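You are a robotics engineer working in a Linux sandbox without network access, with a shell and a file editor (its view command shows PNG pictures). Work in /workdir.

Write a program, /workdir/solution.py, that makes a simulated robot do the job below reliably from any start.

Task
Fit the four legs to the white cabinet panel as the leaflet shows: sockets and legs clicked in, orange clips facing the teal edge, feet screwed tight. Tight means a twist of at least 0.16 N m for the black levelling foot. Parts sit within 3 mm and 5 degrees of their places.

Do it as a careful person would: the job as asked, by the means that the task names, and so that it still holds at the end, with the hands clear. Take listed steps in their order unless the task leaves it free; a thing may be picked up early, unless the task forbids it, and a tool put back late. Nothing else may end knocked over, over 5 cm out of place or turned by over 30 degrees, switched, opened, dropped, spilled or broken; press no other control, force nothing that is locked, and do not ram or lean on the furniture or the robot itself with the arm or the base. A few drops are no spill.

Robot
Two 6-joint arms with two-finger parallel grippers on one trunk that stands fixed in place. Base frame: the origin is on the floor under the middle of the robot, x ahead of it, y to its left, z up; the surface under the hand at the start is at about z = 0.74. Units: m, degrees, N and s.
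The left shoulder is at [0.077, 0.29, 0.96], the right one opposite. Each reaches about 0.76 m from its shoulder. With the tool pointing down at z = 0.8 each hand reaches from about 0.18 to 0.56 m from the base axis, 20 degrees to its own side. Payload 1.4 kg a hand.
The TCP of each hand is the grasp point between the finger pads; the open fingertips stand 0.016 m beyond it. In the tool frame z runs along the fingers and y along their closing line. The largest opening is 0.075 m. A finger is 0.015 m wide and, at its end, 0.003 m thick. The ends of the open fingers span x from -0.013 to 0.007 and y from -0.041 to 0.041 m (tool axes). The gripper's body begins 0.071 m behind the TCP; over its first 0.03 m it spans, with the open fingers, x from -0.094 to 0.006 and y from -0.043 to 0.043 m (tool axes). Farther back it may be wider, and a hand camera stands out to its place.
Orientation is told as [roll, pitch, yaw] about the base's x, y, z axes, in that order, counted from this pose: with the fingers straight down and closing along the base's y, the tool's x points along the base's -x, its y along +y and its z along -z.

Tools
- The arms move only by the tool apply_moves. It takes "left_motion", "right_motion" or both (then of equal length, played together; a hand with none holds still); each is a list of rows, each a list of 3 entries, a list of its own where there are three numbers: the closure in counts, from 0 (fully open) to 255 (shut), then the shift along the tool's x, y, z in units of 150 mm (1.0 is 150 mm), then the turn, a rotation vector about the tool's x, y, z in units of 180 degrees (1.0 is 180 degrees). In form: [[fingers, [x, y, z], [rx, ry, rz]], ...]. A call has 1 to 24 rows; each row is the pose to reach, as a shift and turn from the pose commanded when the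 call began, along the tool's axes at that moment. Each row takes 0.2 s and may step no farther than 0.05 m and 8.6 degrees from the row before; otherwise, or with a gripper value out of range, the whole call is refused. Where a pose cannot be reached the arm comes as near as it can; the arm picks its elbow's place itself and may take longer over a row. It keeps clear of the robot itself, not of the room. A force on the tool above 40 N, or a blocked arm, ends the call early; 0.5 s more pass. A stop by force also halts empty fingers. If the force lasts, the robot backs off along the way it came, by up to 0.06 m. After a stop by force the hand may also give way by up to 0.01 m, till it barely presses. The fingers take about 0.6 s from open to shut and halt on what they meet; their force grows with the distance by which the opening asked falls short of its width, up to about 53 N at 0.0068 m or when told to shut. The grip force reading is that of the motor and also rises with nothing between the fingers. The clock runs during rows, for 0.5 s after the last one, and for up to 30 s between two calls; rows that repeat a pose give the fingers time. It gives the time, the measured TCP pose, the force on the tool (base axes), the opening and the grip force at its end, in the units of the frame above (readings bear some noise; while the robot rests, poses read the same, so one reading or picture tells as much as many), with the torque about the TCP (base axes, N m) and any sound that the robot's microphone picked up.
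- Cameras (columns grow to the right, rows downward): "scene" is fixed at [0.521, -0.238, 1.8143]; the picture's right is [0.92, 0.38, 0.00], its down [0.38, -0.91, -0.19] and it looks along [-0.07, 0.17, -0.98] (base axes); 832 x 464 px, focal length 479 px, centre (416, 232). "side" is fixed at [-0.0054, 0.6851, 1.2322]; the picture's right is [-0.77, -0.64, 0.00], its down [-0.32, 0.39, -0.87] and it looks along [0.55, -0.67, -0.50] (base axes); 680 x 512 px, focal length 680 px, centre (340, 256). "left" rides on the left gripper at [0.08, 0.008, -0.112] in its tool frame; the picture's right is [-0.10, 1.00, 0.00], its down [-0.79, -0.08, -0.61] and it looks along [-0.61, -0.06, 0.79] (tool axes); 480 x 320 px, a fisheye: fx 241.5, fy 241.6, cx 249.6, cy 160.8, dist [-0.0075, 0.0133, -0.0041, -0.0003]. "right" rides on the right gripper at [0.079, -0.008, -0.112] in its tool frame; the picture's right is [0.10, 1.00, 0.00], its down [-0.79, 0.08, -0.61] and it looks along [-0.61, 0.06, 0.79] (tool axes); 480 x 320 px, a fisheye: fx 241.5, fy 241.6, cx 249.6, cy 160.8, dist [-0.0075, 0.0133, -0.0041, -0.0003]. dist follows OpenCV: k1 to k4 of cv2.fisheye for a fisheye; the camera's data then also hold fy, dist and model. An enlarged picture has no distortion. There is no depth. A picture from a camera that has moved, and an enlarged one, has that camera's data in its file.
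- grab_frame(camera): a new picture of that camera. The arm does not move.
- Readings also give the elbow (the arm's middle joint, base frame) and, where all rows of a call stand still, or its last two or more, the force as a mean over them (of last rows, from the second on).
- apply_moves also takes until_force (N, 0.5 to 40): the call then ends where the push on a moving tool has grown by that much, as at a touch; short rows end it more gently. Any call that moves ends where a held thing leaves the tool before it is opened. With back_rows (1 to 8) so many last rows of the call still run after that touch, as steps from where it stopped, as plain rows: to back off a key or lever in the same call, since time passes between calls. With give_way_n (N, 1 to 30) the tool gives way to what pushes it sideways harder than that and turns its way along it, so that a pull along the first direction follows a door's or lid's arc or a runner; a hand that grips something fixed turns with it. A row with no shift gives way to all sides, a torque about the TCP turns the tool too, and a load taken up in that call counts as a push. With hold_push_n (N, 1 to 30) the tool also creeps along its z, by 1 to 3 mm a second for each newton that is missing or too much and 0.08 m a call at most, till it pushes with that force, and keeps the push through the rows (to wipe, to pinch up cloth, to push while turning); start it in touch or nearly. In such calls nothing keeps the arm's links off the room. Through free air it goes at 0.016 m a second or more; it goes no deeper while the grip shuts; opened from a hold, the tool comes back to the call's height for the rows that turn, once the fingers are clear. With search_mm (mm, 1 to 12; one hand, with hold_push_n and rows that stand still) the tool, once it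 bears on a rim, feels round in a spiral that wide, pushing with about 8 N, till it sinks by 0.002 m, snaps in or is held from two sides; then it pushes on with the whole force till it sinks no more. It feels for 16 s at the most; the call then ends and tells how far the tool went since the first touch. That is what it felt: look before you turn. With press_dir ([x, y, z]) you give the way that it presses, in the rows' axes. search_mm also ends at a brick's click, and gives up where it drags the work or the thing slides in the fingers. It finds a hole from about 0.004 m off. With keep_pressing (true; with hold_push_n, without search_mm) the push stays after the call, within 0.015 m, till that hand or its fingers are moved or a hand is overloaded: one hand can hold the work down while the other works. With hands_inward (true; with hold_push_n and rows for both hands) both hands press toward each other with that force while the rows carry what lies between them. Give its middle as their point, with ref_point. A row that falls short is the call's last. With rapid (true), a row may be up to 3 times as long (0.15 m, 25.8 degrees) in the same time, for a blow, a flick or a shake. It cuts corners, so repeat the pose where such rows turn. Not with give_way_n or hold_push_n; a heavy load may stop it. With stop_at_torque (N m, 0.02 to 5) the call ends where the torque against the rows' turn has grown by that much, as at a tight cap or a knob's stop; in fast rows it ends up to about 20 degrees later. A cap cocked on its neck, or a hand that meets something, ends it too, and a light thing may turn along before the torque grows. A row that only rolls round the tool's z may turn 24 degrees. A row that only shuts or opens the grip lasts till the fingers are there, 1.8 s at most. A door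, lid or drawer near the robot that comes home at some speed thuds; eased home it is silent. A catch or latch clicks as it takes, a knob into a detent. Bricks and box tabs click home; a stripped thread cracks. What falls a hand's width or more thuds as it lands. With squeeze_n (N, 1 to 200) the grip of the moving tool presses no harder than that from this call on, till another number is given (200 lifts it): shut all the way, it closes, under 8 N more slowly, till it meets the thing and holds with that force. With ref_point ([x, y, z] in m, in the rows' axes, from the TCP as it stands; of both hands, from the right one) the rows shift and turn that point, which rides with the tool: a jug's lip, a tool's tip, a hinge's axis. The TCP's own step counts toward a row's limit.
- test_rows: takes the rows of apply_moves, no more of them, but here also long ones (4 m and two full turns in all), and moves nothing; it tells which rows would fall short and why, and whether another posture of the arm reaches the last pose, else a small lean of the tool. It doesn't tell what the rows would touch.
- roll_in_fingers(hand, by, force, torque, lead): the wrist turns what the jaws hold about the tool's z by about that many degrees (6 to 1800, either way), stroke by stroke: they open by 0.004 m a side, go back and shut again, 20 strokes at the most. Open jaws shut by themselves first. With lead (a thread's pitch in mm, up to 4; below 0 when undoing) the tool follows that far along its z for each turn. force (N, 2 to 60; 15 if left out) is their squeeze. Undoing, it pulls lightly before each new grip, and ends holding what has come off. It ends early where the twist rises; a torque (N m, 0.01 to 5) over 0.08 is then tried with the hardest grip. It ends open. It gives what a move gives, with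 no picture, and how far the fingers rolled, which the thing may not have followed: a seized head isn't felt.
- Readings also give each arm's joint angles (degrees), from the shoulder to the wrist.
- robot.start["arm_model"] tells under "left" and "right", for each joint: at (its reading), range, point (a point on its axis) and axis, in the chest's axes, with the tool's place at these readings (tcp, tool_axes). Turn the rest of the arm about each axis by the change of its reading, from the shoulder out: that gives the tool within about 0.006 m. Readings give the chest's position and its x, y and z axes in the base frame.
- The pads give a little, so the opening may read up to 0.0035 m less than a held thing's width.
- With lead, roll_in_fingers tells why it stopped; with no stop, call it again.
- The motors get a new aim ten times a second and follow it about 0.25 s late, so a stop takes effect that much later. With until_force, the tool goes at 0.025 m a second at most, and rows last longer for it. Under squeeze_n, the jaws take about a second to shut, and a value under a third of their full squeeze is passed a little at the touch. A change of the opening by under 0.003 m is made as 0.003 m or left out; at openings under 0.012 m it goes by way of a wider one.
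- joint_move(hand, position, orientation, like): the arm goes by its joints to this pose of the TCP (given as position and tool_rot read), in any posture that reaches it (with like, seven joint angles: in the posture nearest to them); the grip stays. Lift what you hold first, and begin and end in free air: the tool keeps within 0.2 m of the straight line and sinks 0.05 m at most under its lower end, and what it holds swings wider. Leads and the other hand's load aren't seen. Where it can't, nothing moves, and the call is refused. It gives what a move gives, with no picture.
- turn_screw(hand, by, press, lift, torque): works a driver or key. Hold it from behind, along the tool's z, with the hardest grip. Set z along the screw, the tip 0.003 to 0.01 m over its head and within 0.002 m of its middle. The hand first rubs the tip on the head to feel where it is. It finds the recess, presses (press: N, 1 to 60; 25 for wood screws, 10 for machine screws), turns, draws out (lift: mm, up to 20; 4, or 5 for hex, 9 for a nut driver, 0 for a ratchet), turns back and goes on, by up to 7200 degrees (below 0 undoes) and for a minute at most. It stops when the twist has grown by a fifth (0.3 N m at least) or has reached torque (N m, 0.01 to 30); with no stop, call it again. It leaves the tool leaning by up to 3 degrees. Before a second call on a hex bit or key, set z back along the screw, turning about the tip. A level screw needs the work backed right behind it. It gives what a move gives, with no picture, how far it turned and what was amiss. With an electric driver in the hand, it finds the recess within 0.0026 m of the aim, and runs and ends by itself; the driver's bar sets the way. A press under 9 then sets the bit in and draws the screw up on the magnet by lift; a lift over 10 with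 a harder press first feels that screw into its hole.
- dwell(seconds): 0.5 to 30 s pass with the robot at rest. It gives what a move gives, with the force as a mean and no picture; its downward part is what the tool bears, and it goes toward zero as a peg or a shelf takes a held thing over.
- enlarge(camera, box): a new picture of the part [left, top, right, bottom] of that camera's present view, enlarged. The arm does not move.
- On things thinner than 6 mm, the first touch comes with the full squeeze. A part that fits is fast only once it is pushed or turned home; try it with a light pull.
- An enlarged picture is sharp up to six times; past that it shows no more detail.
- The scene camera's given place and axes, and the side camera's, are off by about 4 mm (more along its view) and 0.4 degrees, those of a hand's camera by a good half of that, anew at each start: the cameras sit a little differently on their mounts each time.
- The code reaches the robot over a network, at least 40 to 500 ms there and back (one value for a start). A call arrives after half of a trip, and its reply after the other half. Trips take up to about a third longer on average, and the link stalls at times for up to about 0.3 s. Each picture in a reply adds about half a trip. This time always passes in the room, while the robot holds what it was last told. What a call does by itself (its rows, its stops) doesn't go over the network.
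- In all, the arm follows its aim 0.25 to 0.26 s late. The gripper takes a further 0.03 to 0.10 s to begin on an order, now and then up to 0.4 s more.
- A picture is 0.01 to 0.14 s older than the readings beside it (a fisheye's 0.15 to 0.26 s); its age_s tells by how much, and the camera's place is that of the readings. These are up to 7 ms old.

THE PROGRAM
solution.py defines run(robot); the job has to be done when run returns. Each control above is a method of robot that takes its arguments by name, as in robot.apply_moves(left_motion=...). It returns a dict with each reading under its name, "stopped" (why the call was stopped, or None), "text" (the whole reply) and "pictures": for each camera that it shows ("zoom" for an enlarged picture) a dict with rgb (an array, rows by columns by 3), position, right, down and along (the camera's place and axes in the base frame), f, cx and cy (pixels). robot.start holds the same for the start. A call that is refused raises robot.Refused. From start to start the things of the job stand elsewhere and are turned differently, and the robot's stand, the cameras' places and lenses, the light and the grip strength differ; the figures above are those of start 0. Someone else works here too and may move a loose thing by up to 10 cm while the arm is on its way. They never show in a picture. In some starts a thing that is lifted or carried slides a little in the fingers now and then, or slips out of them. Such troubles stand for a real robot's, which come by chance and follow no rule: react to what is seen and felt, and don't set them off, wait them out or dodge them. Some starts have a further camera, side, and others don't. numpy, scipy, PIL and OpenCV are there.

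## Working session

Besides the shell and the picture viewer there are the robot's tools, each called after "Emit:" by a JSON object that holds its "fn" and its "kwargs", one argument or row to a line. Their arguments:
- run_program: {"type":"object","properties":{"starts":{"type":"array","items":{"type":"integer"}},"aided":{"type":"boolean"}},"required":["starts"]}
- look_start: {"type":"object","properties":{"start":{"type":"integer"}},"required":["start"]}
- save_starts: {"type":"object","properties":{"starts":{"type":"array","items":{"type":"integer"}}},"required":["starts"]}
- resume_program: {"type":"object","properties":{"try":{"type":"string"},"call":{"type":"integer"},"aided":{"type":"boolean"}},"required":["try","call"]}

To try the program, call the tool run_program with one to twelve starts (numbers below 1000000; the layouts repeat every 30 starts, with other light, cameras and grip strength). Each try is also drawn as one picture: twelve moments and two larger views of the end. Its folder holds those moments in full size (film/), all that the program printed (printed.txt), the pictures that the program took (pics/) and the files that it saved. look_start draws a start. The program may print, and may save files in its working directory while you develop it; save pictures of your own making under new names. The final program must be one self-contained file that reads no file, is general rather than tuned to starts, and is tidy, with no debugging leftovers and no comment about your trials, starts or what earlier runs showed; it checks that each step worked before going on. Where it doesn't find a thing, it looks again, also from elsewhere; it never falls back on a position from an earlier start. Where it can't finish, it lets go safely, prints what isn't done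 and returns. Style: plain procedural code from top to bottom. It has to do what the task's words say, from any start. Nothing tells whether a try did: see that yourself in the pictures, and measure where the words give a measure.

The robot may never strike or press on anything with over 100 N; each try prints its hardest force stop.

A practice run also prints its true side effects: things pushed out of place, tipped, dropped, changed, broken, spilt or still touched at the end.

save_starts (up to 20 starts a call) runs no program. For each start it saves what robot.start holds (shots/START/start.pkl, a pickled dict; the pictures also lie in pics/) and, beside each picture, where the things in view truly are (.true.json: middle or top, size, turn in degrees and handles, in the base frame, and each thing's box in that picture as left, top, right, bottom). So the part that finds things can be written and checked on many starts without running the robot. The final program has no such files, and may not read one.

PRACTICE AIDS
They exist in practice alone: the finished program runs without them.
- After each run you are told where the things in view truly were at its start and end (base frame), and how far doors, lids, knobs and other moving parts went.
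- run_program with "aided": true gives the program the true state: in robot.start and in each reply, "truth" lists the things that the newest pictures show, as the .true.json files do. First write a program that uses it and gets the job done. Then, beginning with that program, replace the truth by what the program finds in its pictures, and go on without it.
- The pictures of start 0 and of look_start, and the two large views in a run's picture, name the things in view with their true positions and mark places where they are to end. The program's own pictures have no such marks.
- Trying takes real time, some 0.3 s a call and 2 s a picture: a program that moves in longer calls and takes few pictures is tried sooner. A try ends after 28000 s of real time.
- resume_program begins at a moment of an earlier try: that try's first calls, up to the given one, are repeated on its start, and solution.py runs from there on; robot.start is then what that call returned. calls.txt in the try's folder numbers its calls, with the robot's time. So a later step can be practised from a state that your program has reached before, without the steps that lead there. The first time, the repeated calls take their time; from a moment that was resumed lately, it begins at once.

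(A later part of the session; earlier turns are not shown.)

View /workdir/runs/067_start239/film.png

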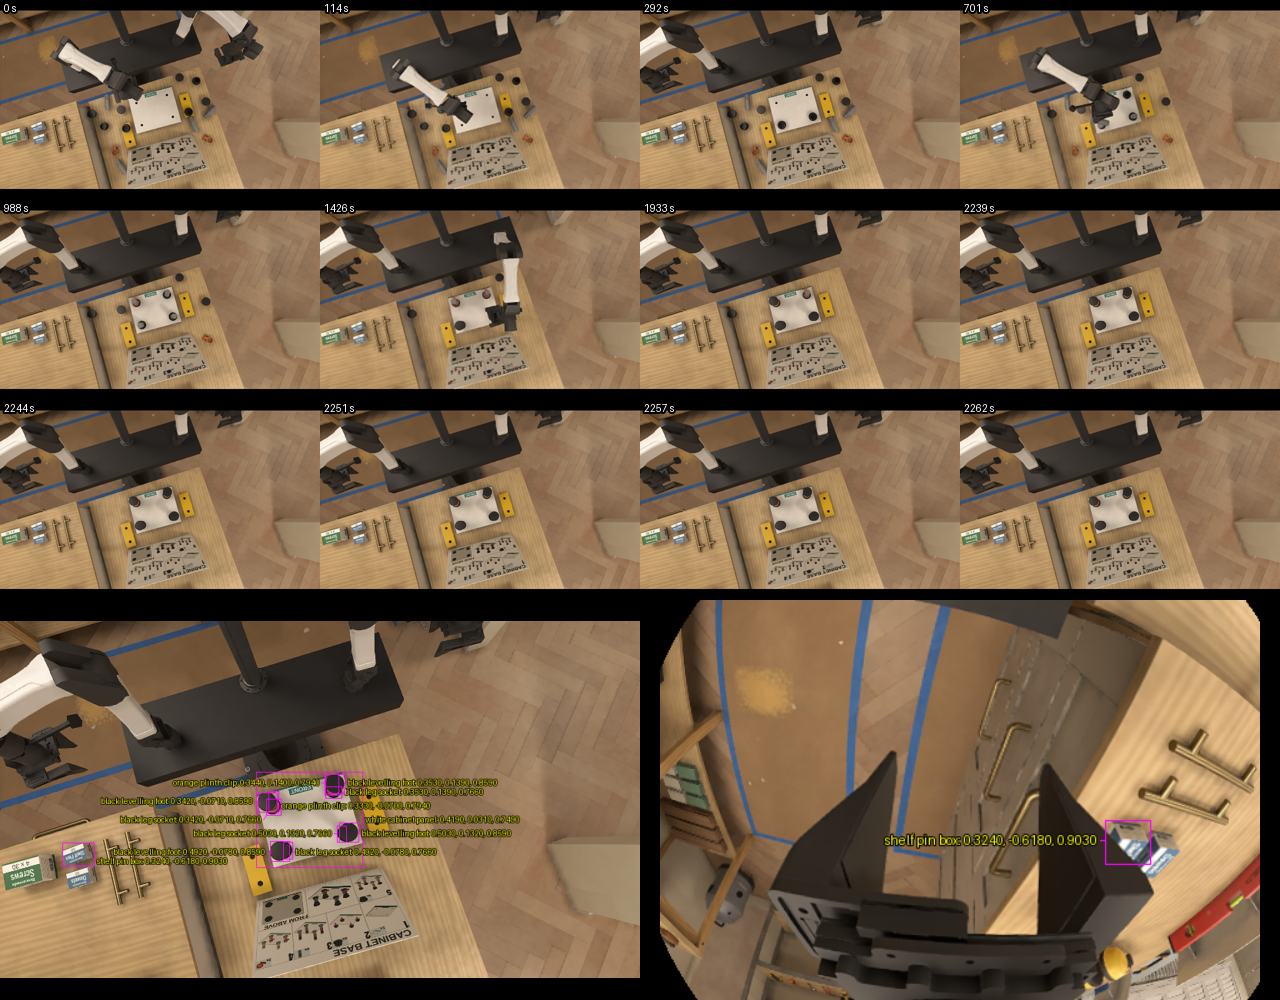

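```bash
cd /workdir && cat src/c_vision.py
```

```text
# ---------------------------------------------------------------- fitting shapes to pictures

def tones(view, kind):
    """Three images: one that is higher on this kind of thing than around it, the brightness, and their scale."""
    key = kind if kind in ("panel", "clip") else "grey"
    if key not in view:
        rgb = cv2.GaussianBlur(view["rgb"], (0, 0), 0.6)
        mix = {"panel": (0.3, 0, 0.7), "clip": (1.6, -2.4, 0), "grey": (-2.5, 0, 1.6)}[key]
        view[key] = rgb @ np.float32(mix), rgb.sum(2), cv2.blur(rgb.mean(2), (7, 7)) + 25
    return view[key]


def hide(view, things):
    """Leave out of later fits the parts of the picture that these things cover."""
    covered = [project(view, 1.04 * points - 0.04 * points.mean(0)) for points in map(outline, things)
               if carry(inverse(view["pose"]), points.mean(0))[2] > 0.05]
    mask = np.zeros(view["rgb"].shape[:2], np.uint8)
    for pixels in view["hidden"] + covered:
        cv2.fillConvexPoly(mask, cv2.convexHull(np.clip(pixels, -3000, 3000).astype(np.int32)), 1)
    view["open"] = 1 - cv2.dilate(mask, np.ones((5, 5))).astype(np.float32)
    view["open"][[0, 1, -2, -1]] = view["open"][:, [0, 1, -2, -1]] = 0


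def pixel_size(view, point):
    return length(point - view["pose"][:3, 3]) / view["f"]


def visible_edges(view, kind, pose, spacing):
    """Edge points in view, their pixels, the normals there (outward on the outline) and which are outline."""
    eye = carry(inverse(pose), view["pose"][:3, 3])
    points, ways = map(np.concatenate, edges(kind, eye, spacing))
    rays = unit(points - eye)
    across = np.cross(rays, ways)
    keep, across = length(across) > 0.2, unit(across)
    outer = np.ones(len(points), bool)
    if kind != "panel":
        def free(offset):
            return np.isinf(first_hit(kind, eye, unit(points + offset * across - eye)))
        near = 3.5 * pixel_size(view, pose[:3, 3])
        ahead, behind = free(0.0001), free(-0.0002)
        outer = ahead != behind
        keep &= (first_hit(kind, eye, rays) > length(points - eye) - 0.0005) & (outer | ~(free(near) | free(-near)))
        across[behind] *= -1
        on_panel = inverse(JOB["panel"]["pose"]) @ pose
        blocked = first_hit("panel", carry(on_panel, eye), rays @ on_panel[:3, :3].T)
        keep &= (blocked < 0) | (blocked > length(points - eye) - 0.01)
    world = carry(pose, points[keep])
    pixels = project(view, world)
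    normals = unit(project(view, carry(pose, (points + 1e-4 * ways)[keep])) - pixels)[:, ::-1] * (1, -1)
    outward = project(view, carry(pose, (points + 1e-4 * across)[keep])) - pixels
    normals *= np.sign((normals * outward).sum(1))[:, None]
    shown = carry(inverse(view["pose"]), world)[:, 2] > 0.03
    return world[shown], pixels[shown], normals[shown], outer[keep][shown]


def edge_steps(view, kind, pixels, normals, outer, half):
    """The step in tone across each edge point, at several places of each.

    A grey part may be lighter or darker than what lies behind it, unless that is known to be the table.
    """
    tone, light = (sample(image, pixels - half * normals[:, None]) - sample(image, pixels + half * normals[:, None])
                   for image in tones(view, kind)[:2])
    if kind not in ("panel", "clip"):
        plain = on_table(on_ray(view, pixels.mean(1), TABLE), 0.004) & view.get("plain", True)
        tone = np.where(plain[:, None], tone, np.hypot(tone, 0.25 * light))
    return np.where(outer[:, None], tone, np.abs(light)) * sample(view["open"], pixels)


def rough_match(view, kind, pose, reach):
    """Slide a thing level within reach to where the picture bears it out best. Returns the pose and its merit."""
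    _, pixels, normals, outer = visible_edges(view, kind, pose, 0.005)
    if len(pixels) < 8:
        return pose, 0.0
    step = max(0.002, reach / 17)
    grid = np.arange(-reach, reach + 1e-6, step)
    slides = np.stack(np.meshgrid(grid, grid, [0.0]), -1).reshape(-1, 3)
    centre = middle(kind, pose)
    moved = pixels[:, None] + project(view, centre + slides) - project(view, centre)
    steps = edge_steps(view, kind, moved, normals, outer, max(0.8 * step / pixel_size(view, centre), 1.3))
    merits = (np.clip(steps / sample(tones(view, kind)[2], moved) / 0.35, -0.3, 1) - 0.3).sum(0)
    return shift(*slides[merits.argmax()]) @ pose, merits.max()


def fit(view, kind, pose, spread, reaches, axes=np.eye(3)):
    """Refine a pose on the picture's edges, searching ever nearer (reaches, in m).

    The spread tells how far it may be off in shift and turn, along these axes. Returns the pose, the
    share of the visible outline that was found, how many points that outline has, and a merit.
    """
    centre = middle(kind, pose)
    size, frame = pixel_size(view, centre), shift(*centre)
    frame[:3, :3] = axes
    start, change, prior = inverse(frame) @ pose, np.zeros(6), np.diag(1 / np.square(spread))
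    result = {"kind": kind, "pose": pose, "share": 0.0, "outline": 0, "merit": -99.0}
    for reach in reaches:
        reach = max(reach / size, 2.0)
        points, pixels, normals, outer = visible_edges(view, kind, pose, 0.004 if kind == "panel" else 0.002)
        if len(points) < 8:
            return result
        offsets = np.arange(-np.ceil(reach), np.ceil(reach) + 0.1, 0.5)
        places = pixels[:, None] + offsets[:, None] * normals[:, None]
        steps = np.maximum(edge_steps(view, kind, places, normals, outer, 1.0), 0)
        best = (np.sqrt(steps) * np.exp(-0.5 * (offsets / reach) ** 2)).argmax(1)
        around = np.clip(best[:, None] + np.arange(-3, 4), 0, len(offsets) - 1)
        peaks = np.take_along_axis(steps, around, 1)
        strength = peaks.max(1) / sample(tones(view, kind)[2], pixels[:, None])[:, 0]
        peaks = np.maximum(peaks - 0.5 * peaks.max(1, keepdims=True), 0) + 1e-9
        misses = (peaks * offsets[around]).sum(1) / peaks.sum(1)
        shown = sample(view["open"], pixels[:, None])[:, 0] > 0.99
        trust = np.clip(strength / 0.12 - 0.5, 0, 1) * np.where(outer, 1, 0.3) * shown
        slopes = np.stack([((project(view, points + 1e-5 * axis) - pixels) * normals).sum(1) / 1e-5
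                           for axis in axes.T], 1)
        slopes = np.hstack([slopes, np.cross(carry(inverse(frame), points) - change[:3], slopes)])
        step = np.zeros(6)
        for scale in (reach, reach / 2, reach / 3, reach / 4):
            weights = trust / (scale**2 + (misses - slopes @ step) ** 2)
            information = slopes.T * weights @ slopes / 3
            step = np.linalg.solve(information + prior, slopes.T * weights @ misses / 3 - prior @ change)
        change = change + step
        pose = frame @ pose_of(change) @ start
        found = trust * (np.abs(misses - slopes @ step) < max(0.0007 / size, 1.4))
    count = max((outer & shown).sum(), 1)
    merit = found[outer].sum() - 0.5 * count + (found / 0.3 - 0.45)[~outer & shown].sum() * 0.5
    return {"kind": kind, "pose": pose, "share": found[outer].sum() / count, "outline": count, "merit": merit}


# ---------------------------------------------------------------- finding things

def support(point):
    """The height of what lies under a point: the panel, a rack or the table."""
    for thing in JOB["fixtures"] + [JOB["panel"]]:
        local = carry(inverse(thing["pose"]), point) * (1, 1, 0)
        if thing["kind"] in ("panel", "rack") and distance(thing["kind"], local) <= 0:
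            return thing["pose"][2, 3], thing["kind"]
    return TABLE, "table"


def resting(kind, point, tilt, azimuth):
    """The pose of a part that rests at that tilt with its middle over the point."""
    pose = spin("z", azimuth) @ spin("y", tilt * DEG) @ shift(z=-HEIGHT[kind] / 2)
    height, under = support(point)
    sunk = 0.012 if (kind, tilt, under) == ("socket", 0, "rack") else 0
    return shift(point[0], point[1], height - sunk - carry(pose, hull_points(kind))[:, 2].min()) @ pose


def on_ray(view, pixels, z):
    """The points at height z that show at these pixels."""
    rays = np.insert((pixels - view["centre"]) / view["f"], 2, 1, -1) @ view["pose"][:3, :3].T
    return view["pose"][:3, 3] + rays * (z - view["pose"][2, 3]) / np.minimum(rays[..., 2:], -1e-3)


def end_for_end(leg):
    return leg @ shift(z=HEIGHT["leg"]) @ spin("y", np.pi)


def ridges(view, leg):
    """How plainly the ridges of a thread show at the top of a leg with this pose."""
    eye = carry(inverse(leg), view["pose"][:3, 3])
    around, z = np.meshgrid(np.arctan2(eye[1], eye[0]) + np.linspace(-0.8, 0.8, 7), np.linspace(0.069, 0.097, 57),
                            indexing="ij")
    pixels = project(view, carry(leg, np.stack([0.0155 * np.cos(around), 0.0155 * np.sin(around), z], -1)))
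    shades = np.diff(np.log(sample(tones(view, "leg")[1], pixels) + 30)) * sample(view["open"], pixels)[:, 1:]
    return np.abs(shades @ (np.hanning(56) * np.exp(2j * np.pi * z[0, 1:] / PITCH))).mean()


def thread_up(view, leg, guesses):
    """Turn a leg's pose so that its top is the threaded end. A guess is overruled only by plain ridges."""
    alike = [guess[:3, 2] @ leg[:3, 2] for guess in guesses if abs(guess[:3, 2] @ leg[:3, 2]) > 0.7]
    leg = end_for_end(leg) if sum(alike) < 0 else leg
    bar = 3 * ridges(view, leg) + 0.1 if alike else ridges(view, leg)
    return end_for_end(leg) if ridges(view, end_for_end(leg)) > bar else leg


def best_fit(view, kind, point, reach, guesses, tilts):
    """The best fit of a part of this kind near the point, lying at one of these tilts or posed as guessed."""
    trials = []
    for tilt in tilts:
        turns = 24 if kind == "clip" else 1 if tilt % 180 == 0 else 18 if kind == "leg" else 12
        for azimuth in np.arange(turns) * (np.pi if kind == "leg" else 2 * np.pi) / turns:
            height = middle(kind, resting(kind, point, tilt, azimuth))[2]
            pose = resting(kind, on_ray(view, project(view, point), height), tilt, azimuth)
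            trials.append((*rough_match(view, kind, pose, reach), tilt))
    trials.sort(key=lambda trial: -trial[1])
    ranked = [trial[2] for trial in trials]
    spread = (0.005, 0.005, 0.0015, 0.06, 0.06, 0.2) if tilts == RESTS[kind] else (0.005, 0.005, 0.004, 0.2, 0.2, 0.2)
    reaches = (0.004, 0.003, 0.002, 0.001, 0.001)
    parts = [fit(view, kind, rough_match(view, kind, pose, share * reach)[0], spread, reaches)
             for pose in guesses for share in (0, 0.3, 1)]
    for rank, (pose, _, tilt) in enumerate(trials):
        if rank < 2 or ranked.index(tilt) == rank and rank < 16:
            parts.append(fit(view, kind, pose, spread, reaches))
            parts[-1]["merit"] -= 18 * (tilt == 180)
    part = max(parts, key=lambda part: part["merit"])
    if "on_camera" in view and part["share"] < 0.9 and tilt_of(part["pose"]) < 160:
        # An edge near by, such as the table's, may have caught the fit, so try again from just beside it.
        centre = shift(*middle(kind, part["pose"]))
        jogs = shift(*circle(0.003, 0, 6).T)[:, None] @ centre @ spin("z", np.array([-3, 0, 3]) * DEG) @ inverse(centre)
        parts = [fit(view, kind, jog @ part["pose"], spread, reaches[2:]) for jog in jogs.reshape(-1, 4, 4)]
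    return max(parts + [part], key=lambda part: part["merit"])


def turned_like(kind, pose, other):
    """A part's pose with its middle where it is, but turned as the other pose."""
    return shift(*middle(kind, pose) - middle(kind, other)) @ other


def match(view, kind, point, reach, guesses=()):
    """Find a part of this kind near the point. A hand's camera also finds one in deep shade, or one that leans."""
    part = best_fit(view, kind, point, reach, guesses, RESTS[kind])
    for other, tilts in ((dict(view, plain=False), RESTS[kind]), (view, LEANS[kind])):
        if "on_camera" in view and part["share"] < 0.8:
            trial = best_fit(other, kind, point, reach, guesses, tilts)
            agrees = length(outline(trial).mean(0) - outline(part).mean(0)) < 0.004
            if trial["merit"] > max(part["merit"] + 10, 30) and trial["share"] > (0.7 if agrees else 0.88):
                part = trial
    if kind == "foot" and tilt_of(part["pose"]) < 9:
        upright = turned_like(kind, part["pose"], np.eye(4))
        part["pose"] = fit(view, kind, upright, (0.005, 0.005, 0.0015, 0.003, 0.003, 0.2), (0.002, 0.001))["pose"]
    if kind == "leg":
        part["pose"] = thread_up(view, part["pose"], guesses)
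    return part


def blobs(view, mask, smallest, largest):
    """Points on the table where the mask is thickest, within these radii."""
    depth = cv2.distanceTransform(mask.astype(np.uint8), cv2.DIST_L2, 5)
    points = []
    while len(points) < 60:
        row, column = np.unravel_index(depth.argmax(), depth.shape)
        point = on_ray(view, np.array([column, row]) + 0.5, TABLE + 0.018)
        radius = depth[row, column]
        if radius < max(smallest / pixel_size(view, point), 2):
            break
        if radius * pixel_size(view, point) < largest:
            points.append(point)
        cv2.circle(depth, (int(column), int(row)), int(1.6 * radius) + 1, 0, -1)
    return points


def is_seen(part):
    return part["share"] > 0.55 and part["share"] * part["outline"] > 45


def filling(view, mask, part):
    """How much of a part's inside the mask takes up."""
    centre = middle(part["kind"], part["pose"])
    points = centre + np.multiply.outer((0.3, 0.5, 0.7), carry(part["pose"], hull_points(part["kind"])) - centre)
    shown = sample(view["open"], project(view, points))
    return (sample(mask.astype(np.float32), project(view, points)) * shown).sum() / max(shown.sum(), 1)


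def covers(thing, point):
    """Whether a point lies in a thing, or among the props behind the leaflet."""
    kind, local = thing["kind"], carry(inverse(thing["pose"]), point)
    if kind == "leaflet":
        return local[2] < 0.006 and abs(local[1]) < 0.24
    return distance(kind, local) < 0.006 or kind in RESTS and length(local - HEIGHT[kind] / 2 * UP) < 0.025


def count_of(kind, place):
    return sum(part["kind"] == kind for part in JOB[place])


def parts_in(view, known):
    """The loose parts in a picture, beside the things known already."""
    hide(view, known)
    red, green, blue = cv2.split(np.log(cv2.GaussianBlur(view["rgb"], (0, 0), 1.2) + 10))
    pixels = np.stack(np.meshgrid(*map(np.arange, red.shape[::-1])), -1)
    table = on_table(on_ray(view, pixels, TABLE + 0.018), -0.005) & (view["open"] > 0)
    if table.sum() < 2000:
        return []
    wood = np.percentile((red - blue)[table], 65)
    is_wood = table & (np.abs(red - blue - wood) < 0.1)
    darkness = np.median(red[is_wood]) - red
    grey = (wood - red + blue + 0.25 * np.clip(darkness - 0.5, 0, 1) > 0.28) & (darkness > -0.1) & (green - red < 0.2)
    orange = (table & (red - green > np.median((red - green)[is_wood]) + 0.26)).astype(np.uint8)
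    for contour in cv2.findContours(orange, cv2.RETR_EXTERNAL, cv2.CHAIN_APPROX_SIMPLE)[0]:
        cv2.fillConvexPoly(orange, cv2.convexHull(contour), 1)
    found = []
    for kinds, mask, smallest in ((("clip",), orange > 0, 0.008), (("socket", "foot", "leg"), grey, 0.012)):
        kinds = [kind for kind in kinds if count_of(kind, "fitted") < NEEDED[kind]]
        for point in blobs(view, mask & table, smallest, 0.036) if kinds else ():
            if any(covers(part, point) for part in found):
                continue
            part = max((match(view, kind, point, 0.034 if kind == "leg" else 0.014) for kind in kinds),
                       key=lambda part: part["merit"])
            point = middle(part["kind"], part["pose"])
            is_new = on_table(point, -0.02) and not any(covers(other, point) for other in found + known)
            if is_new and is_seen(part) and part["share"] * filling(view, mask, part) > 0.42:
                found.append(part)
    return found


def find_board(view, likeness, corners, xs, ys, turns):
    """Where a flat thing with these corners stands out most among the places given: contrast and pose."""
    points, ways = map(np.concatenate, lines([(corners[k - 1], corners[k]) for k in range(4)], 0.03))
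    inward = corners.mean(0) - points
    inward = 0.008 * unit(inward - ways * (inward * ways).sum(1, keepdims=True))
    x, y = (grid.ravel() for grid in np.meshgrid(xs, ys))
    best = (-1.0, None)
    for turn in turns * DEG:
        poses = shift(x, y) @ spin("z", turn)
        inner, outer = (project(view, carry(poses, points + side * inward)) for side in (1, -1))
        steps = np.clip(sample(likeness, inner) - sample(likeness, outer), -0.2, 0.4) * within(view, outer)
        if steps.mean(1).max() > best[0]:
            best = steps.mean(1).max(), poses[steps.mean(1).argmax()]
    return best


def top_corners(kind):
    return box_corners(BOXES[kind][0])[[1, 3, 7, 5]]


def find_panel(view):
    """Find the white panel anywhere before the robot, and which of its long edges is the teal one."""
    corners = top_corners("panel") + PANEL_TOP * UP
    contrast, pose = find_board(view, np.log(tones(view, "panel")[0] + 25), corners, np.arange(0.25, 0.75, 0.008),
                                np.arange(-0.3, 0.3, 0.008), np.arange(0, 180, 4))
    pose = shift(z=PANEL_TOP) @ pose
    label = np.stack(np.meshgrid(np.linspace(0.095, 0.125, 9), np.linspace(-0.04, 0.04, 15), 0.0), -1)[:, :, 0]
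    teal = [np.diff(np.log(sample(view["rgb"], project(view, carry(pose, label * (side, 1, 1)))) + 10))[..., 0].mean()
            for side in (1, -1)]
    move_panel(pose @ spin("z", np.pi * (teal[1] > teal[0])))
    hide(view, JOB["fitted"])
    panel = fit(view, "panel", JOB["panel"]["pose"], (0.01, 0.01, 0.01, 0.003, 0.003, 0.1),
                (0.012, 0.008, 0.005, 0.003, 0.002, 0.001))
    if panel["share"] < 0.6 or abs(teal[1] - teal[0]) < 0.05:
        raise Setback("the panel is not to be seen")
    move_panel(panel["pose"])


def move_panel(pose):
    """Take this as the panel's pose, set level, with all that is fitted to it."""
    pose = shift(pose[0, 3], pose[1, 3], PANEL_TOP) @ spin("z", heading(pose))
    change = pose @ inverse(JOB["panel"]["pose"])
    for thing in JOB["fitted"] + [JOB["panel"]]:
        thing["pose"] = change @ thing["pose"]


def find_table(view):
    """The x of the table's front edge and the y of its left and right edges; it is darker beyond them."""
    x, y = JOB["panel"]["pose"][:2, 3]
    xs, ys = np.arange(x + 0.2, 0.12, -0.002), np.arange(y - 0.52, y + 0.52, 0.002)
    pixels = project(view, np.stack(np.meshgrid(xs, ys, TABLE, indexing="ij"), -1)[:, :, 0])
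    green = np.ma.array(np.log(sample(view["rgb"], pixels)[..., 1] + 10), mask=sample(view["open"], pixels) < 0.99)

    def drops(image):
        steps = np.ma.sort(image[:, :-9] - np.ma.maximum(image[:, 3:-6], image[:, 9:]), 0)
        usual = steps[steps.count(0) * 7 // 10, np.arange(steps.shape[1])].filled(0)
        return np.pad(np.clip(usual, 0, 0.3) * (steps.count(0) > 40), (1, 8))

    span = round(TABLE_WIDTH / 0.002)
    right = np.argmax(drops(green[:200])[span:] + drops(green[:200, ::-1])[::-1][:-span])
    fronts = drops(green[:, right:right + span].T) * (xs < x - 0.13)
    return xs[np.argmax(np.append(fronts[:-1] > 0.14, True))], ys[right + span], ys[right]


def on_table(point, inset):
    front, left, right = JOB["table"]
    return (point[..., 0] > front + inset) & (point[..., 0] < 0.9) & (
        point[..., 1] < left - inset) & (point[..., 1] > right + inset)


def find_fixtures(view):
    """The racks, the leaflet, the table and the cabinet along its right edge."""
    x, y = JOB["panel"]["pose"][:2, 3]
    fixtures = []
    red, green, blue = cv2.split(np.log(cv2.GaussianBlur(view["rgb"], (0, 0), 1.5) + 10))
    for side in (-1, 1):
        contrast, pose = find_board(view, green - blue, top_corners("rack") + (TABLE + 0.016) * UP,
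                                    x + np.arange(-0.2, 0.2, 0.005), y + side * np.arange(0.14, 0.36, 0.005),
                                    np.arange(0, 180, 4))
        if contrast > 0.2:
            fixtures.append({"kind": "rack", "pose": shift(z=TABLE + 0.016) @ pose})
    lean = shift(z=TABLE) @ spin("y", -60 * DEG)
    paper = cv2.morphologyEx(blue - red + 0.3 * blue, cv2.MORPH_CLOSE, np.ones((5, 5)))
    contrast, pose = find_board(view, paper, carry(lean, top_corners("leaflet")), x + np.arange(0.12, 0.42, 0.006),
                                y + np.arange(-0.25, 0.25, 0.008), np.arange(-24, 25, 2))
    fixtures.append({"kind": "leaflet", "pose": pose @ lean})
    hide(view, fixtures + [JOB["panel"]])
    JOB["table"] = find_table(view)
    return fixtures + [{"kind": "table", "pose": shift(z=TABLE)},
                       {"kind": "cabinet", "pose": shift(0, JOB["table"][2], TABLE)}]


def find_trunk(view):
    """The robot's own trunk as the scene camera has it, which is off by as much as all else that it sees."""
    hide(view, [])
    beam = fit(dict(view, plain=False), "beam", np.eye(4), (0.008, 0.008, 1e-4, 1e-4, 1e-4, 0.004),
               (0.016, 0.012, 0.008, 0.005, 0.003))
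    return [dict(thing, pose=beam["pose"] @ thing["pose"]) for thing in BODY]


def sharp_scene(whole):
    """The scene camera's picture, pieced together from enlarged ones where the work lies."""
    size = np.array(whole["rgb"].shape[1::-1])
    zoom = min((whole["pose"][2, 3] - TABLE) / whole["f"] / 0.001, 6)
    view = {"rgb": cv2.resize(whole["rgb"], None, fx=zoom, fy=zoom), "pose": whole["pose"], "f": whole["f"] * zoom,
            "centre": whole["centre"] * zoom, "hidden": []}
    points = np.stack(np.meshgrid(np.arange(0.1, 0.9, 0.02), np.arange(-0.7, 0.7, 0.02), TABLE), -1).reshape(-1, 3)
    pixels = project(whole, points[on_table(points, -0.06)])
    pixels, tile = pixels[within(whole, pixels)], size / zoom
    low, high = pixels.min(0), pixels.max(0)
    starts = [np.linspace(first, max(last - span, first), int((last - first) / span) + 1)
              for first, last, span in zip(low, high, tile)]
    for corner in np.stack(np.meshgrid(*starts), -1).reshape(-1, 2):
        if ((pixels > corner) & (pixels < corner + tile)).all(1).any():
            paste(view, scene_view([*corner, *np.minimum(corner + tile, size)]))
    return view


def paste(view, piece):
    scale = view["f"] / piece["f"]
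    offset = view["centre"] - 0.5 - scale * (piece["centre"] - 0.5)
    cv2.warpAffine(piece["rgb"], np.c_[scale * np.eye(2), offset], view["rgb"].shape[1::-1], view["rgb"],
                   borderMode=cv2.BORDER_TRANSPARENT)
```

```bash
cd /workdir && cat src/a_core.py | sed -n 1,80p; grep -n "def scene_view" -A32 src/a_core.py; cat offl.py | head -60; ls runs/067_start239/pics | grep scene | sort -n | tail -8; sed -n 1035,1050p runs/067_start239/calls.txt
```

```text
"""Fit four legs to the cabinet panel: sockets, legs, clips, feet.

Poses are 4 x 4 matrices in the base frame; lengths are in m and angles in rad.
"""
import cv2
import numpy as np
from scipy.optimize import least_squares
from scipy.spatial.transform import Rotation

DEG = np.pi / 180
TABLE, TABLE_WIDTH = 0.74, 0.794
UP = np.array([0.0, 0.0, 1.0])
HANDS = ("left", "right")

# What the program knows at present; run() fills these in.
JOB = {}
ARM = {}


class Setback(Exception):
    """A step did not work out and has to be tried anew."""


# ---------------------------------------------------------------- poses

def shift(x=0.0, y=0.0, z=0.0):
    steps = np.stack(np.broadcast_arrays(x, y, z), -1)
    pose = np.tile(np.eye(4), steps.shape[:-1] + (1, 1))
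    pose[..., :3, 3] = steps
    return pose


def spin(axis, angle):
    i, j = {"x": (1, 2), "y": (2, 0), "z": (0, 1)}[axis]
    pose = np.tile(np.eye(4), np.shape(angle) + (1, 1))
    pose[..., i, i] = pose[..., j, j] = np.cos(angle)
    pose[..., j, i] = np.sin(angle)
    pose[..., i, j] = -np.sin(angle)
    return pose


def pose_of(vector):
    """The pose for a shift and a rotation vector."""
    pose = shift(*vector[:3])
    pose[:3, :3] = Rotation.from_rotvec(vector[3:]).as_matrix()
    return pose


def vector_of(pose):
    return np.concatenate([pose[..., :3, 3], Rotation.from_matrix(pose[..., :3, :3]).as_rotvec()], -1)


def inverse(pose):
    return np.linalg.inv(pose)


def carry(pose, points):
    """Points given in a frame, seen from outside it."""
    return np.asarray(points) @ np.swapaxes(pose[..., :3, :3], -1, -2) + (
        pose[..., None, :3, 3] if np.ndim(points) > 1 else pose[..., :3, 3])


def length(vectors):
    return np.linalg.norm(vectors, axis=-1)


def unit(vectors):
    return vectors / np.maximum(length(vectors), 1e-12)[..., None]


def wrap(angle):
    return (angle + np.pi) % (2 * np.pi) - np.pi


def heading(pose):
    return np.arctan2(pose[1, 0], pose[0, 0])


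def tilt_of(pose):
    """In degrees."""
296:def scene_view(box=None):
297-    if box is None:
298-        picture = ask("grab_frame", camera="scene")["pictures"]["scene"]
299-    else:
300-        picture = ask("enlarge", camera="scene", box=[int(round(edge)) for edge in box])["pictures"]["zoom"]
301-    return view_of(picture, shift(z=JOB["scene_lift"]) @ camera_pose(picture))
302-
303-
304-def fisheye_pixels(hand, tool, points):
305-    lens = ARM[hand]["lens"]
306-    seen = carry(inverse(tool @ ARM[hand]["camera"]), points)
307-    return unit(seen[..., :2]) * np.arctan2(length(seen[..., :2]), seen[..., 2])[..., None] * lens[0] + lens[1:]
308-
309-
310-def hand_view(hand, points, margin=8):
311-    """An enlarged picture from the hand's camera that takes in these points."""
312-    arm = ARM[hand]
313-    pixels = fisheye_pixels(hand, tool_pose(hand), points)
314-    low = np.clip(pixels.min(0) - margin, (70, 0), (350, 240))
315-    high = np.clip(pixels.max(0) + margin, low + 80, (430, 320))
316-    picture = ask("enlarge", camera=hand, box=[int(edge) for edge in (*low, *high)])["pictures"]["zoom"]
317-    tool, on_camera = tool_pose(hand), inverse(read_pose(hand) @ arm["camera"]) @ camera_pose(picture)
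318-    on_camera[:3, 3] = 0
319-    view = view_of(picture, tool @ arm["camera"] @ pose_of(arm["errors"][18:]) @ on_camera)
320-    view["on_camera"] = on_camera
321-    for side in (-1, 1):
322-        finger = [(x, side * (gap_of(hand) / 2 + y), z) for x, z, thick in FINGER for y in (-0.002, thick + 0.002)]
323-        view["hidden"].append(project(view, carry(tool, finger)))
324-    view["hidden"] += [project(view, carry(tool, box_corners(box))) for box in GRIPPER_BOXES]
325-    return view
import pickle,glob,sys,time
from sheet import sheet
for f in sorted(glob.glob('/workdir/src/[a-y]_*.py')): exec(open(f).read())
np.set_printoptions(precision=4,suppress=True,linewidth=150)
def big(v): return dict({k:x for k,x in v.items() if k not in('grey','panel','clip','open')},rgb=v['rgb'].astype(np.float32))
def draw(view,things,im=None,col=(0,255,0),sc=1):
    im=np.ascontiguousarray(view['rgb'].astype(np.uint8)) if im is None else im
    for t in things:
        if t['kind'] in HEIGHT or t['kind']=='panel':
            for p in visible_edges(view,t['kind'],t['pose'],0.003)[1]*sc: cv2.circle(im,(int(p[0]),int(p[1])),0,col,-1)
            if t['kind']=='leg': p=project(view,carry(t['pose'],(0,0,0.085)))*sc; cv2.circle(im,(int(p[0]),int(p[1])),3,(255,0,0),-1)
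        elif t['kind'] in BOXES:
            cv2.polylines(im,[(project(view,carry(t['pose'],top_corners(t['kind'])))*sc).astype(np.int32)],True,(0,255,255),1)
    return im
KIND={'socket':'black leg socket','leg':'grey cabinet leg','clip':'orange plinth clip','foot':'black levelling foot'}
def mosaic(D):
    whole=big(D['whole']); zoom=D['tiles'][0]['f']/whole['f']
    view = {"rgb": cv2.resize(whole["rgb"], None, fx=zoom, fy=zoom), "pose": whole["pose"], "f": whole["f"] * zoom, "centre": whole["centre"] * zoom, "hidden": []}
    for t in D['tiles']: paste(view,big(t))
    return view
def true_of(T,part):
    c=middle(part['kind'],part['pose']) if part['kind']!='clip' else carry(part['pose'],(0.009,0,0.008))
    t=min([t for t in T if t['name'] in KIND.values()],key=lambda t:length(np.array(t['centre'])-c))
    return t,c-t['centre']
1122_scene.json
1122_scene.png
1123_scene.json
1123_scene.png
1124_scene.json
1124_scene.png
1125_scene.json
1125_scene.png
1035 2217.4 s apply_moves
1036 2218.4 s apply_moves
1037 2220.2 s apply_moves
1038 2222.0 s apply_moves
1039 2223.0 s apply_moves
1040 2224.3 s apply_moves
1041 2225.3 s joint_move
1042 2226.5 s apply_moves
1043 2228.3 s apply_moves
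1044 2229.3 s apply_moves
1045 2231.5 s apply_moves
1046 2235.9 s apply_moves
1047 2236.9 s joint_move
1048 2237.2 s grab_frame
1049 2238.5 s grab_frame
1050 2240.0 s grab_frame
```

```bash
cd /workdir && cat src/e_job.py | sed -n 420,900p
```

```text
    ARM[hand]["held"] = {"kind": kind, "like": like, "grip": squared_up(grip), "from": part["pose"]}
    JOB["loose"] = [other for other in JOB["loose"] if other is not part]
    for way in way_out(kind):
        steer(hand, raised(tool, *way), 0.008)
    check_grip(hand)
    return True


def put_down(hand, wished=()):
    """Put the held part down as wished, or else where it suits the grip, if need be from just above that place."""
    held = ARM[hand]["held"]
    kind = held["kind"]
    spots = [*wished, *(spot["pose"] for spot in free_spots({"kind": kind, "pose": held["from"]}))]
    if not any(covers(thing, held["from"][:3, 3]) for thing in JOB["fitted"]):
        spots.append(held["from"])
    turns = spin("z", np.arange(0, 1 if kind == "clip" else 360, 5) * DEG)
    for above, pose in ((above, pose) for above in (0, 0.005, 0.012, 0.025) for pose in spots):
        release = shift(z=above) @ pose
        cost, index = best_of(picking_costs(hand, {"kind": kind, "pose": release}, turns @ inverse(held["grip"])))
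        if np.isfinite(cost):
            break
    else:
        raise Setback(f"there is no place to put the {kind} down")
    (near, clear), planned = way_out(kind), release @ turns[index] @ inverse(held["grip"])
    travel(hand, raised(planned, *clear))
    look_in_hand(hand)
    tool = release @ turns[index] @ inverse(held["grip"])
    if apart(planned, tool)[1] > 25 * DEG:
        raise Setback(f"the {kind} has swung round in the fingers")
    steer(hand, raised(tool, *near), 0.003)
    steer(hand, shift(z=-0.002) @ tool, 0.004)
    let_go(hand)
    JOB["loose"].append({"kind": kind, "pose": pose})
    steer(hand, tool @ shift(z=-HOVER), 0.01)


def set_loose(hand):
    """With no better way to be rid of a part, lower it straight down as far as there is room, and let go."""
    drops, things = shift(z=-np.arange(0.005, 0.4, 0.005)), obstacles()
    tools, room = drops @ tool_pose(hand), distance_to(things, carry(drops, outline(held_part(hand)))).min(1)
    count = np.argmax(np.isinf(rate(hand, tools, gap_of(hand), things)) | (room < 0.003))
    if count:
        drive(hand, motor_angles(hand, tools[:count]), rest=2)
    let_go(hand)


def drag(hand, part, tool, stroke, near, fingertip):
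    """Draw a part along the table with the shut fingertips; where one is given, that corner bears on its top."""
    before = middle(part["kind"], part["pose"])
    approach(hand, part, raised(tool, 0.02, HOVER), 0)
    tool = shift(*(middle(part["kind"], part["pose"]) - before)[:2]) @ tool
    steer(hand, raised(tool, *near), 0.002)
    steer(hand, tool, 0.002)
    for step in np.linspace(0, stroke, 5):
        pulled = shift(*step) @ tool
        if fingertip is None:
            steer(hand, shift(*0.2 * step) @ pulled, 0.005)
        else:
            force = 4 * (0.3 * unit(stroke) - UP)
            move(hand, [motor_angles(hand, shift(z=-0.005) @ pulled, force, fingertip)], 0.2, rest=1)
    part.update(pose=shift(*stroke) @ part["pose"], hidden=False)
    relax(hand)
    steer(hand, raised(pulled, *near))


# ---------------------------------------------------------------- fitting

def insert(hand, hole):
    """Put the held part in at this hole, or on what stands there, and let go of it."""
    held, snaps = ARM[hand]["held"], JOB["snaps"]
    kind = held["kind"]
    top = RIM[kind] - SEAT[kind]
    turns = spin("z", np.arange(0, 1 if kind == "clip" else 360, 5) * DEG)
    look_in_hand(hand)
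    for attempt in range(3):
        tools = turns @ inverse(held["grip"])
        cost, index = best_of(placing_costs(hand, kind, hole, tools))
        if np.isinf(cost) or not sits_well(hand, kind):
            break
        travel(hand, shift(z=top + 0.03) @ seat(kind, hole) @ tools[index])
        look_in_hand(hand)
        tool = turns[index] @ inverse(held["grip"])
        swing = apart(tool, tools[index])[1]
        cramped = swing > 2 * DEG and np.isinf(placing_costs(hand, kind, hole, tool[None])[0])
        if swing > 25 * DEG or cramped or not sits_well(hand, kind):
            continue
        tool = look_at_hole(hand, hole)[1] @ seat(kind, hole) @ tool
        for peck in range(5 + 3 * attempt):
            aside = shift(*0.0014 * np.sqrt(peck) * spin("z", 2.4 * peck + attempt)[:3, 0])
            if enters(hand, aside @ shift(z=top) @ tool) and sinks(hand, tool, snaps):
                relax(hand)
                JOB["fitted"].append({"kind": kind, "pose": seat(kind, hole), "hole": hole, "doubts": 0,
                                      "presses": 0, "turned": 0.0, "fast": JOB["snaps"] > snaps})
                let_go(hand)
                steer(hand, shift(z=top + 0.03) @ tool, 0.012)
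                return
        steer(hand, shift(z=top + 0.03) @ tool, 0.01)
        check_grip(hand)
    raise Setback(f"the {kind} does not go in")


def lean_on(hand, tool, force):
    """From about this pose, push down with that force. Returns how far below the pose the tool gets."""
    lag = ARM[hand]["aim"] - motor_angles(hand, tool)
    drive(hand, lag + pushing(hand, tool, (0, force)), 0.6, rest=2)
    return tool[2, 3] - tool_pose(hand)[2, 3]


def enters(hand, tool):
    """Set the held part on the rim, where the tool has this pose, and push lightly. Returns whether it gives way."""
    steer(hand, shift(z=0.005) @ tool, 0.003)
    for _ in range(4):
        miss = nudge(hand, shift(z=-0.001) @ tool)
        if length(miss[:2]) < 0.001 and miss[2] < 0.001 or miss[2] < -0.003:
            break
    if lean_on(hand, tool, 8 if ARM[hand]["held"]["kind"] == "socket" else 5) > 0.0035:
        return True
    relax(hand)
    return False


def sinks(hand, tool, snaps):
    """Bring a part that has entered down toward its seat, where the tool has this pose. Returns whether it goes."""
    kind = ARM[hand]["held"]["kind"]
    if kind == "socket":
        press(hand, tool, snaps)
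        return True
    offset = tool_pose(hand)[:3, 3] - tool[:3, 3]
    tool, goal = shift(*offset[:2] / 2) @ tool, 0.003 if kind == "leg" else 0.0
    for level in np.linspace(offset[2], goal, int(max(offset[2], 0) / 0.02) + 2)[1:]:
        if nudge(hand, shift(z=level) @ tool)[2] > 0.004 and lean_on(hand, shift(z=level) @ tool, 4) < -0.005:
            relax(hand)
            return False
    return True


def press(hand, tool, snaps, fingertip=None):
    """Press down ever harder, easing off each time, till there is one more snap than this.

    A fingertip on a leg is free to drift and tilt the leg, so each push is aimed against that.
    """
    rest, against = 0, np.zeros(2)
    for force in (14, 18, 22, 26, 30, 35):
        if JOB["snaps"] > snaps:
            return
        aim = shift(*against, tool_pose(hand)[2, 3] - tool[2, 3] - 0.002) @ tool
        stopped = drive(hand, pushing(hand, aim, (rest, force, force, force, 6), fingertip or (0, 0, 0)), 0.8)
        rest = 0 if stopped else 6
        if fingertip:
            against = np.clip(against + 0.8 * (tool - tool_pose(hand))[:2, 3], -0.015, 0.015)


def reach_for(part, tools, costs, gap, ways=((0.008, 0), (0.05, 0))):
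    """Bring the better hand near a fitted part, for the best of these poses. Returns the hand and that pose."""
    tools = part["pose"] @ tools
    rated = np.array([rate(hand, tools, gap, obstacles(), ways, costs(hand, tools)) for hand in HANDS])
    cost, (side, *index) = best_of(rated)
    if np.isinf(cost):
        raise Setback(f"the {part['kind']} cannot be reached")
    hand, tool = HANDS[side], tools[tuple(index)]
    travel(hand, raised(tool, *ways[-1]), gap)
    return hand, tool


def click_socket(socket):
    """Take hold of a socket that stands in its hole and press it home."""
    (tools, costs), snaps = grips("socket"), JOB["snaps"]
    hand, tool = reach_for(socket, tools, lambda hand, tools: costs + strain(hand, tools, 26), OPENING["socket"])
    tool = look_at_hole(hand, socket["hole"])[1] @ tool
    steer(hand, shift(z=0.012) @ tool, 0.002)
    nudge(hand, shift(z=-0.002) @ tool)
    set_fingers(hand, 0)
    press(hand, tool, snaps)
    relax(hand)
    socket["fast"] = JOB["snaps"] > snaps
    set_fingers(hand, OPENING["socket"])
    steer(hand, shift(z=0.04) @ tool, 0.01)
    if not socket["fast"]:
        raise Setback("the socket does not click in")


def click_leg(leg):
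    """Set a leg upright in its socket and press it home with the shut fingertips."""
    snaps, tilts = JOB["snaps"], np.arange(-35, 76, 5) * DEG
    if leg["presses"] == 3:
        pull_out(leg)
        raise Setback("the leg was taken out again")
    tools = shift(z=HEIGHT["leg"]) @ pointing(np.arange(0, 360, 10)[:, None] * DEG, tilts)
    tools = tools @ shift(-np.clip(0.05 * tilts, -0.008, 0.007), 0, -0.016)
    hand, tool = reach_for(leg, tools, lambda hand, tools: strain(hand, tools, 26) - tools[..., 2, 2] ** 2, 0)
    fingertip = tuple(carry(inverse(tool) @ leg["pose"], HEIGHT["leg"] * UP))
    upright, leaning = (change @ tool for change in look_at_hole(hand, leg["hole"]))
    steer(hand, shift(z=0.012) @ leaning, 0.002)
    nudge(hand, shift(z=-0.002) @ leaning)
    press(hand, upright, snaps, fingertip)
    relax(hand)
    leg.update(fast=JOB["snaps"] > snaps, presses=leg["presses"] + 1)
    steer(hand, shift(z=0.04) @ upright, 0.01)
    if not leg["fast"]:
        raise Setback("the leg does not click in")


def pull_out(leg):
    """Lift a leg out of its socket."""
    tools, costs = grips("leg")
    hand, tool = reach_for(leg, tools, lambda hand, tools: costs, OPENING["leg"], ((0, 0), (0.03, 0), (0.06, 0)))
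    grip = inverse(tool) @ leg["pose"]
    tool = look_at_hole(hand, leg["hole"])[1] @ tool
    steer(hand, shift(z=0.035) @ tool, 0.0015)
    steer(hand, tool, 0.002)
    set_fingers(hand, 0)
    ARM[hand]["held"] = {"kind": "leg", "like": "leg", "grip": grip, "from": leg["pose"]}
    check_grip(hand)
    JOB["fitted"] = [other for other in JOB["fitted"] if other is not leg]
    steer(hand, shift(z=0.06) @ tool)


def best_strokes(foot):
    """The hand and the run of poses round the foot, clockwise from above, that turn it best."""
    tools, costs = grips("foot", True)
    tools, best = seat("foot", foot["hole"]) @ tools[::-1], (np.inf,)
    for hand in HANDS:
        rated = rate(hand, tools, OPENING["foot"], obstacles(), ((0, 0), (-0.012, 0), (0.035, 0)), costs)
        for count in range(4, 23):
            runs = np.max([np.roll(rated, -step, 0) for step in range(count)], 0) + 40 / (count - 1)
            cost, (first, style) = best_of(runs)
            if cost < best[0]:
                best = cost, hand, np.roll(tools, -first, 0)[:count, style]
    if np.isinf(best[0]):
        raise Setback("the foot cannot be turned")
    return best[1:]


def travel_down(angle):
    """How far a foot goes down its thread, which is three turns long, when it is turned by that much."""
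    return PITCH * np.minimum(angle / (2 * np.pi), 3)


def screw_tight(foot):
    """Turn the foot down stroke by stroke, slowly toward the end, till two strokes in turn meet a firm twist."""
    hand, tools = best_strokes(foot)
    travel(hand, shift(z=0.035) @ tools[0], OPENING["foot"])
    change = look_at_hole(hand, foot["hole"])[1]
    tools, axis, firm = change @ tools, change @ foot["pose"], 0
    first = travel_down(foot["turned"])
    while firm < 2:
        if foot["turned"] > 5 * 360 * DEG:
            raise Setback("the foot does not come tight")
        left = 2.7 * 360 * DEG - foot["turned"]
        step = 7.5 * DEG if left > 30 * DEG and not firm else 2 * DEG
        span = min((len(tools) - 1) * 7.5 * DEG, 22 * step, left if step > 2 * DEG else np.inf)
        angles = np.linspace(0, span, int(np.ceil(span / step - 1e-6)) + 1)
        sinking = shift(z=first - travel_down(foot["turned"] + angles))
        stroke = sinking @ axis @ spin("z", -angles) @ inverse(axis) @ tools[0]
        steer(hand, stroke[0], 0.0015)
        set_fingers(hand, 0)
        if abs(gap_of(hand) - WIDTH["foot"]) > 0.004:
            set_fingers(hand, OPENING["foot"])
            raise Setback("the fingers missed the foot")
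        start, aims = tool_pose(hand), motor_angles(hand, stroke, -3 * UP)
        move(hand, aims[:1])
        stopped = drive(hand, aims[1:], rest=1, stop_at_torque=0.22)
        turned = -vector_of(tool_pose(hand) @ inverse(start))[5]
        foot["turned"] += turned
        firm = firm + 1 if stopped and (not firm or turned < 10 * DEG) else 1 if stopped else 0
        relax(hand)
        set_fingers(hand, OPENING["foot"])
        move(hand, motor_angles(hand, stroke[:int(turned / angles[1]) + 1][::-1][::int(7.5 * DEG / step)]))
    foot["fast"] = True
    steer(hand, shift(z=0.035) @ tools[0], 0.01)


def turn_clip(clip):
    """Push a fitted clip round on its leg toward the teal edge, with the shut fingers on one end of its plate."""
    side = np.sign(askew(clip))
    turn = -side * min(abs(askew(clip)), (35 - 3 * JOB["setbacks"]) * DEG)
    (touches, costs), ways = clip_touches(side), ((0, 0), (0, 0.02), (0, 0.045), (0, 0.07))
    clear, turned = spin("z", side * 13 * DEG), dict(clip, pose=clip["pose"] @ spin("z", turn))

    def turning_costs(hand, _):
        pushing_costs = rate(hand, turned["pose"] @ touches, 0, obstacles(clip), costs=costs)
        return rate(hand, turned["pose"] @ clear @ touches, 0, obstacles(clip) + [turned], ways, pushing_costs)

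    hand, tool = reach_for(clip, clear @ touches, turning_costs, 0, ways)
    touch, change = inverse(clip["pose"] @ clear) @ tool, look_at_panel(hand, clip["hole"])[1]
    steer(hand, change @ tool @ shift(z=-0.02), 0.002)
    steer(hand, change @ tool, 0.0015)
    for angle in np.linspace(0, turn, int(abs(turn) / (12 * DEG)) + 2):
        steer(hand, change @ clip["pose"] @ spin("z", angle + side * DEG) @ touch, 0.0015)
    clip["pose"] = turned["pose"]
    tool = change @ clip["pose"] @ clear @ touch
    steer(hand, tool, 0.003)
    steer(hand, tool @ shift(z=-0.045))


def askew(clip):
    return heading(inverse(JOB["panel"]["pose"]) @ clip["pose"])


def face_edge(clip):
    """See that a fitted clip faces the teal edge, and turn it where it does not."""
    for attempt in range(7):
        hand = look_over(carry(clip["pose"], box_corners(BOXES["clip"][1])))
        if hand and look_at_clip(hand, clip):
            if abs(askew(clip)) < min(2.2 + 0.2 * (attempt + JOB["setbacks"]), 3.8) * DEG:
                clip["fast"] = True
                return
            turn_clip(clip)
    raise Setback("the clip is not seen to face the teal edge")


def fit_part(kind, hole):
    """Get a part of this kind to the hole and make it fast, going on from wherever that stands."""
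    for turn in range(8):
        for part in stack_at(hole):
            if part["kind"] == kind:
                if not part["fast"]:
                    {"socket": click_socket, "leg": click_leg, "clip": face_edge, "foot": screw_tight}[kind](part)
                return
        loose, fitted = count_of(kind, "loose"), count_of(kind, "fitted")
        time_to_look = turn == 0 and JOB["setbacks"] % 3 == (2 if fitted else 0)
        if not loose or time_to_look and loose + fitted < NEEDED[kind]:
            search(kind)
        plan = choose(kind, hole)
        if not plan:
            for part in JOB["loose"]:
                part["hidden"] = part.get("hidden") and part["kind"] != kind
            raise Setback(f"no {kind} can be reached")
        hand = plan["hand"]
        if "stroke" in plan:
            drag(hand, plan["part"], plan["tool"], plan["stroke"], plan["near"], plan["fingertip"])
            survey()
        elif pick(hand, plan["part"], plan["tools"], plan["costs"]):
            if "spot" in plan:
                put_down(hand, [plan["spot"]["pose"]])
            else:
                insert(hand, hole)
    raise Setback(f"no good grip on a {kind} was found")


def withdraw(hand):
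    """Take the hand off whatever it touches, straight back to where it last stood free."""
    arm = ARM[hand]
    haven, arm["haven"] = arm["haven"], None
    if gap_of(hand) < 0.01:
        arm["held"] = None
    if haven is not None and apart(tool_pose(hand), haven)[0] > 0.015:
        relax(hand)
        if arm["fingers"] == 255 and gap_of(hand) > 0.01 and not arm["held"]:
            set_fingers(hand, min(gap_of(hand) + 0.015, FULL_GAP))
        nudge(hand, haven)


def start_afresh():
    """Draw the hands back, put down what they hold and look at the table anew."""
    for hand in HANDS:
        withdraw(hand)
        held = ARM[hand]["held"]
        if held:
            held["tries"] = held.get("tries", 0) + 1
            (put_down if held["tries"] < 4 else set_loose)(hand)
    survey()


def persist(step, *arguments):
    """Try a step till it works, each try from a fresh look at the table. Returns whether it did."""
    for JOB["setbacks"] in range(9):
        try:
            start_afresh()
            step(*arguments)
            return True
        except (Setback, JOB["robot"].Refused) as trouble:
            print(f"Setback: {trouble}.")
    return False


def begin(robot):
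    """Note where the cameras sit on the hands, and park both arms."""
    JOB.update(robot=robot, readings=robot.start, chance=np.random.default_rng(0), snaps=0, scene_lift=0.0,
               panel={"kind": "panel", "pose": np.eye(4)}, fixtures=[], loose=[], fitted=[], misses=[])
    for hand in HANDS:
        picture = robot.start["pictures"][hand]
        ARM[hand] = {"errors": np.zeros(len(ERROR_SPREAD)), "fingers": 0, "held": None, "haven": None, "known": False,
                     "camera": inverse(read_pose(hand)) @ camera_pose(picture),
                     "lens": np.array([picture["f"], picture["cx"], picture["cy"]])}
    for hand in HANDS:
        joint_move(hand, PARK[hand])


def fitting_order():
    """The leaflet's steps, each from the farthest hole to the nearest; holes 2 and 3 lie by the teal edge."""
    places = carry(JOB["panel"]["pose"], HOLES)
    holes = np.argsort(-np.min([length(places - SHOULDER[hand]) for hand in HANDS], 0))
    return [(kind, int(hole)) for kind in NEEDED for hole in holes if kind != "clip" or hole > 1]


def calibrate_arms():
    for hand in HANDS:
        if not ARM[hand]["known"]:
            calibrate(hand)


def check_clips():
    """See that the clips have kept their way while the feet were screwed on."""
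    for part in JOB["fitted"]:
        if part["kind"] == "clip":
            face_edge(part)


def leave():
    """See that the hands have let go of everything."""
    if any(ARM[hand]["held"] for hand in HANDS):
        raise Setback("a hand is not empty")


def run(robot):
    begin(robot)
    if not persist(calibrate_arms):
        print("Nothing is done: the work could not be seen well enough.")
        return
    todo = fitting_order()
    while todo and persist(fit_part, *todo[0]):
        todo.pop(0)
    undone = [f"the {kind} at hole {hole}" for kind, hole in todo]
    if not todo and not persist(check_clips):
        undone.append("the way that the clips face")
    persist(leave)
    print("Not done: " + ", ".join(undone) if undone else "All done.")
```

```bash
cd /workdir && cat runs/067_start239/pics/1125_scene.json; echo; sed -n 280,296p src/a_core.py; grep -n "HOLES =\|PANEL_TOP =\|\"panel\"" src/b_shapes.py; grep -n "def seat" -A5 src/*.py
```

```text
{"position": [0.5106, 0.0431, 1.8522], "right": [0.3133, 0.9496, 0.0], "down": [0.9408, -0.3104, -0.136], "along": [-0.1292, 0.0426, -0.9907], "f": 430.9, "cx": 416.0, "cy": 232.0, "age_s": 0.043}

def project(view, points):
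    seen = carry(inverse(view["pose"]), points)
    return seen[..., :2] / np.maximum(seen[..., 2:], 1e-3) * view["f"] + view["centre"]


def sample(image, pixels):
    """Image values at pixel positions of shape (rows, columns, 2)."""
    pixels = (pixels - 0.5).astype(np.float32)
    return cv2.remap(image, pixels[..., 0], pixels[..., 1], cv2.INTER_LINEAR, borderMode=cv2.BORDER_REPLICATE)


def within(view, pixels, margin=2):
    return ((pixels > margin) & (pixels < np.array(view["rgb"].shape[1::-1]) - margin)).all(-1)


def scene_view(box=None):
16:    "panel": [(-0.12, -0.15, -0.018, 0.126, 0.15, 0)],
25:HEIGHT = {"socket": 0.040, "leg": 0.100, "clip": 0.016, "foot": 0.034, "panel": 0, "beam": 0.872}
32:PANEL_TOP = TABLE + 0.018
33:HOLES = np.array([(x, y, 0) for x in (-0.075, 0.075) for y in (-0.105, 0.105)])
105:    if kind == "panel":
src/d_plan.py:209:def seat(kind, hole):
src/d_plan.py-210-    return JOB["panel"]["pose"] @ shift(*HOLES[hole]) @ shift(z=SEAT[kind])
src/d_plan.py-211-
src/d_plan.py-212-
src/d_plan.py-213-def strain(hand, tools, force):
src/d_plan.py-214-    """The cost of pressing down with that force, by how far the soft joints have to be wound up.
```

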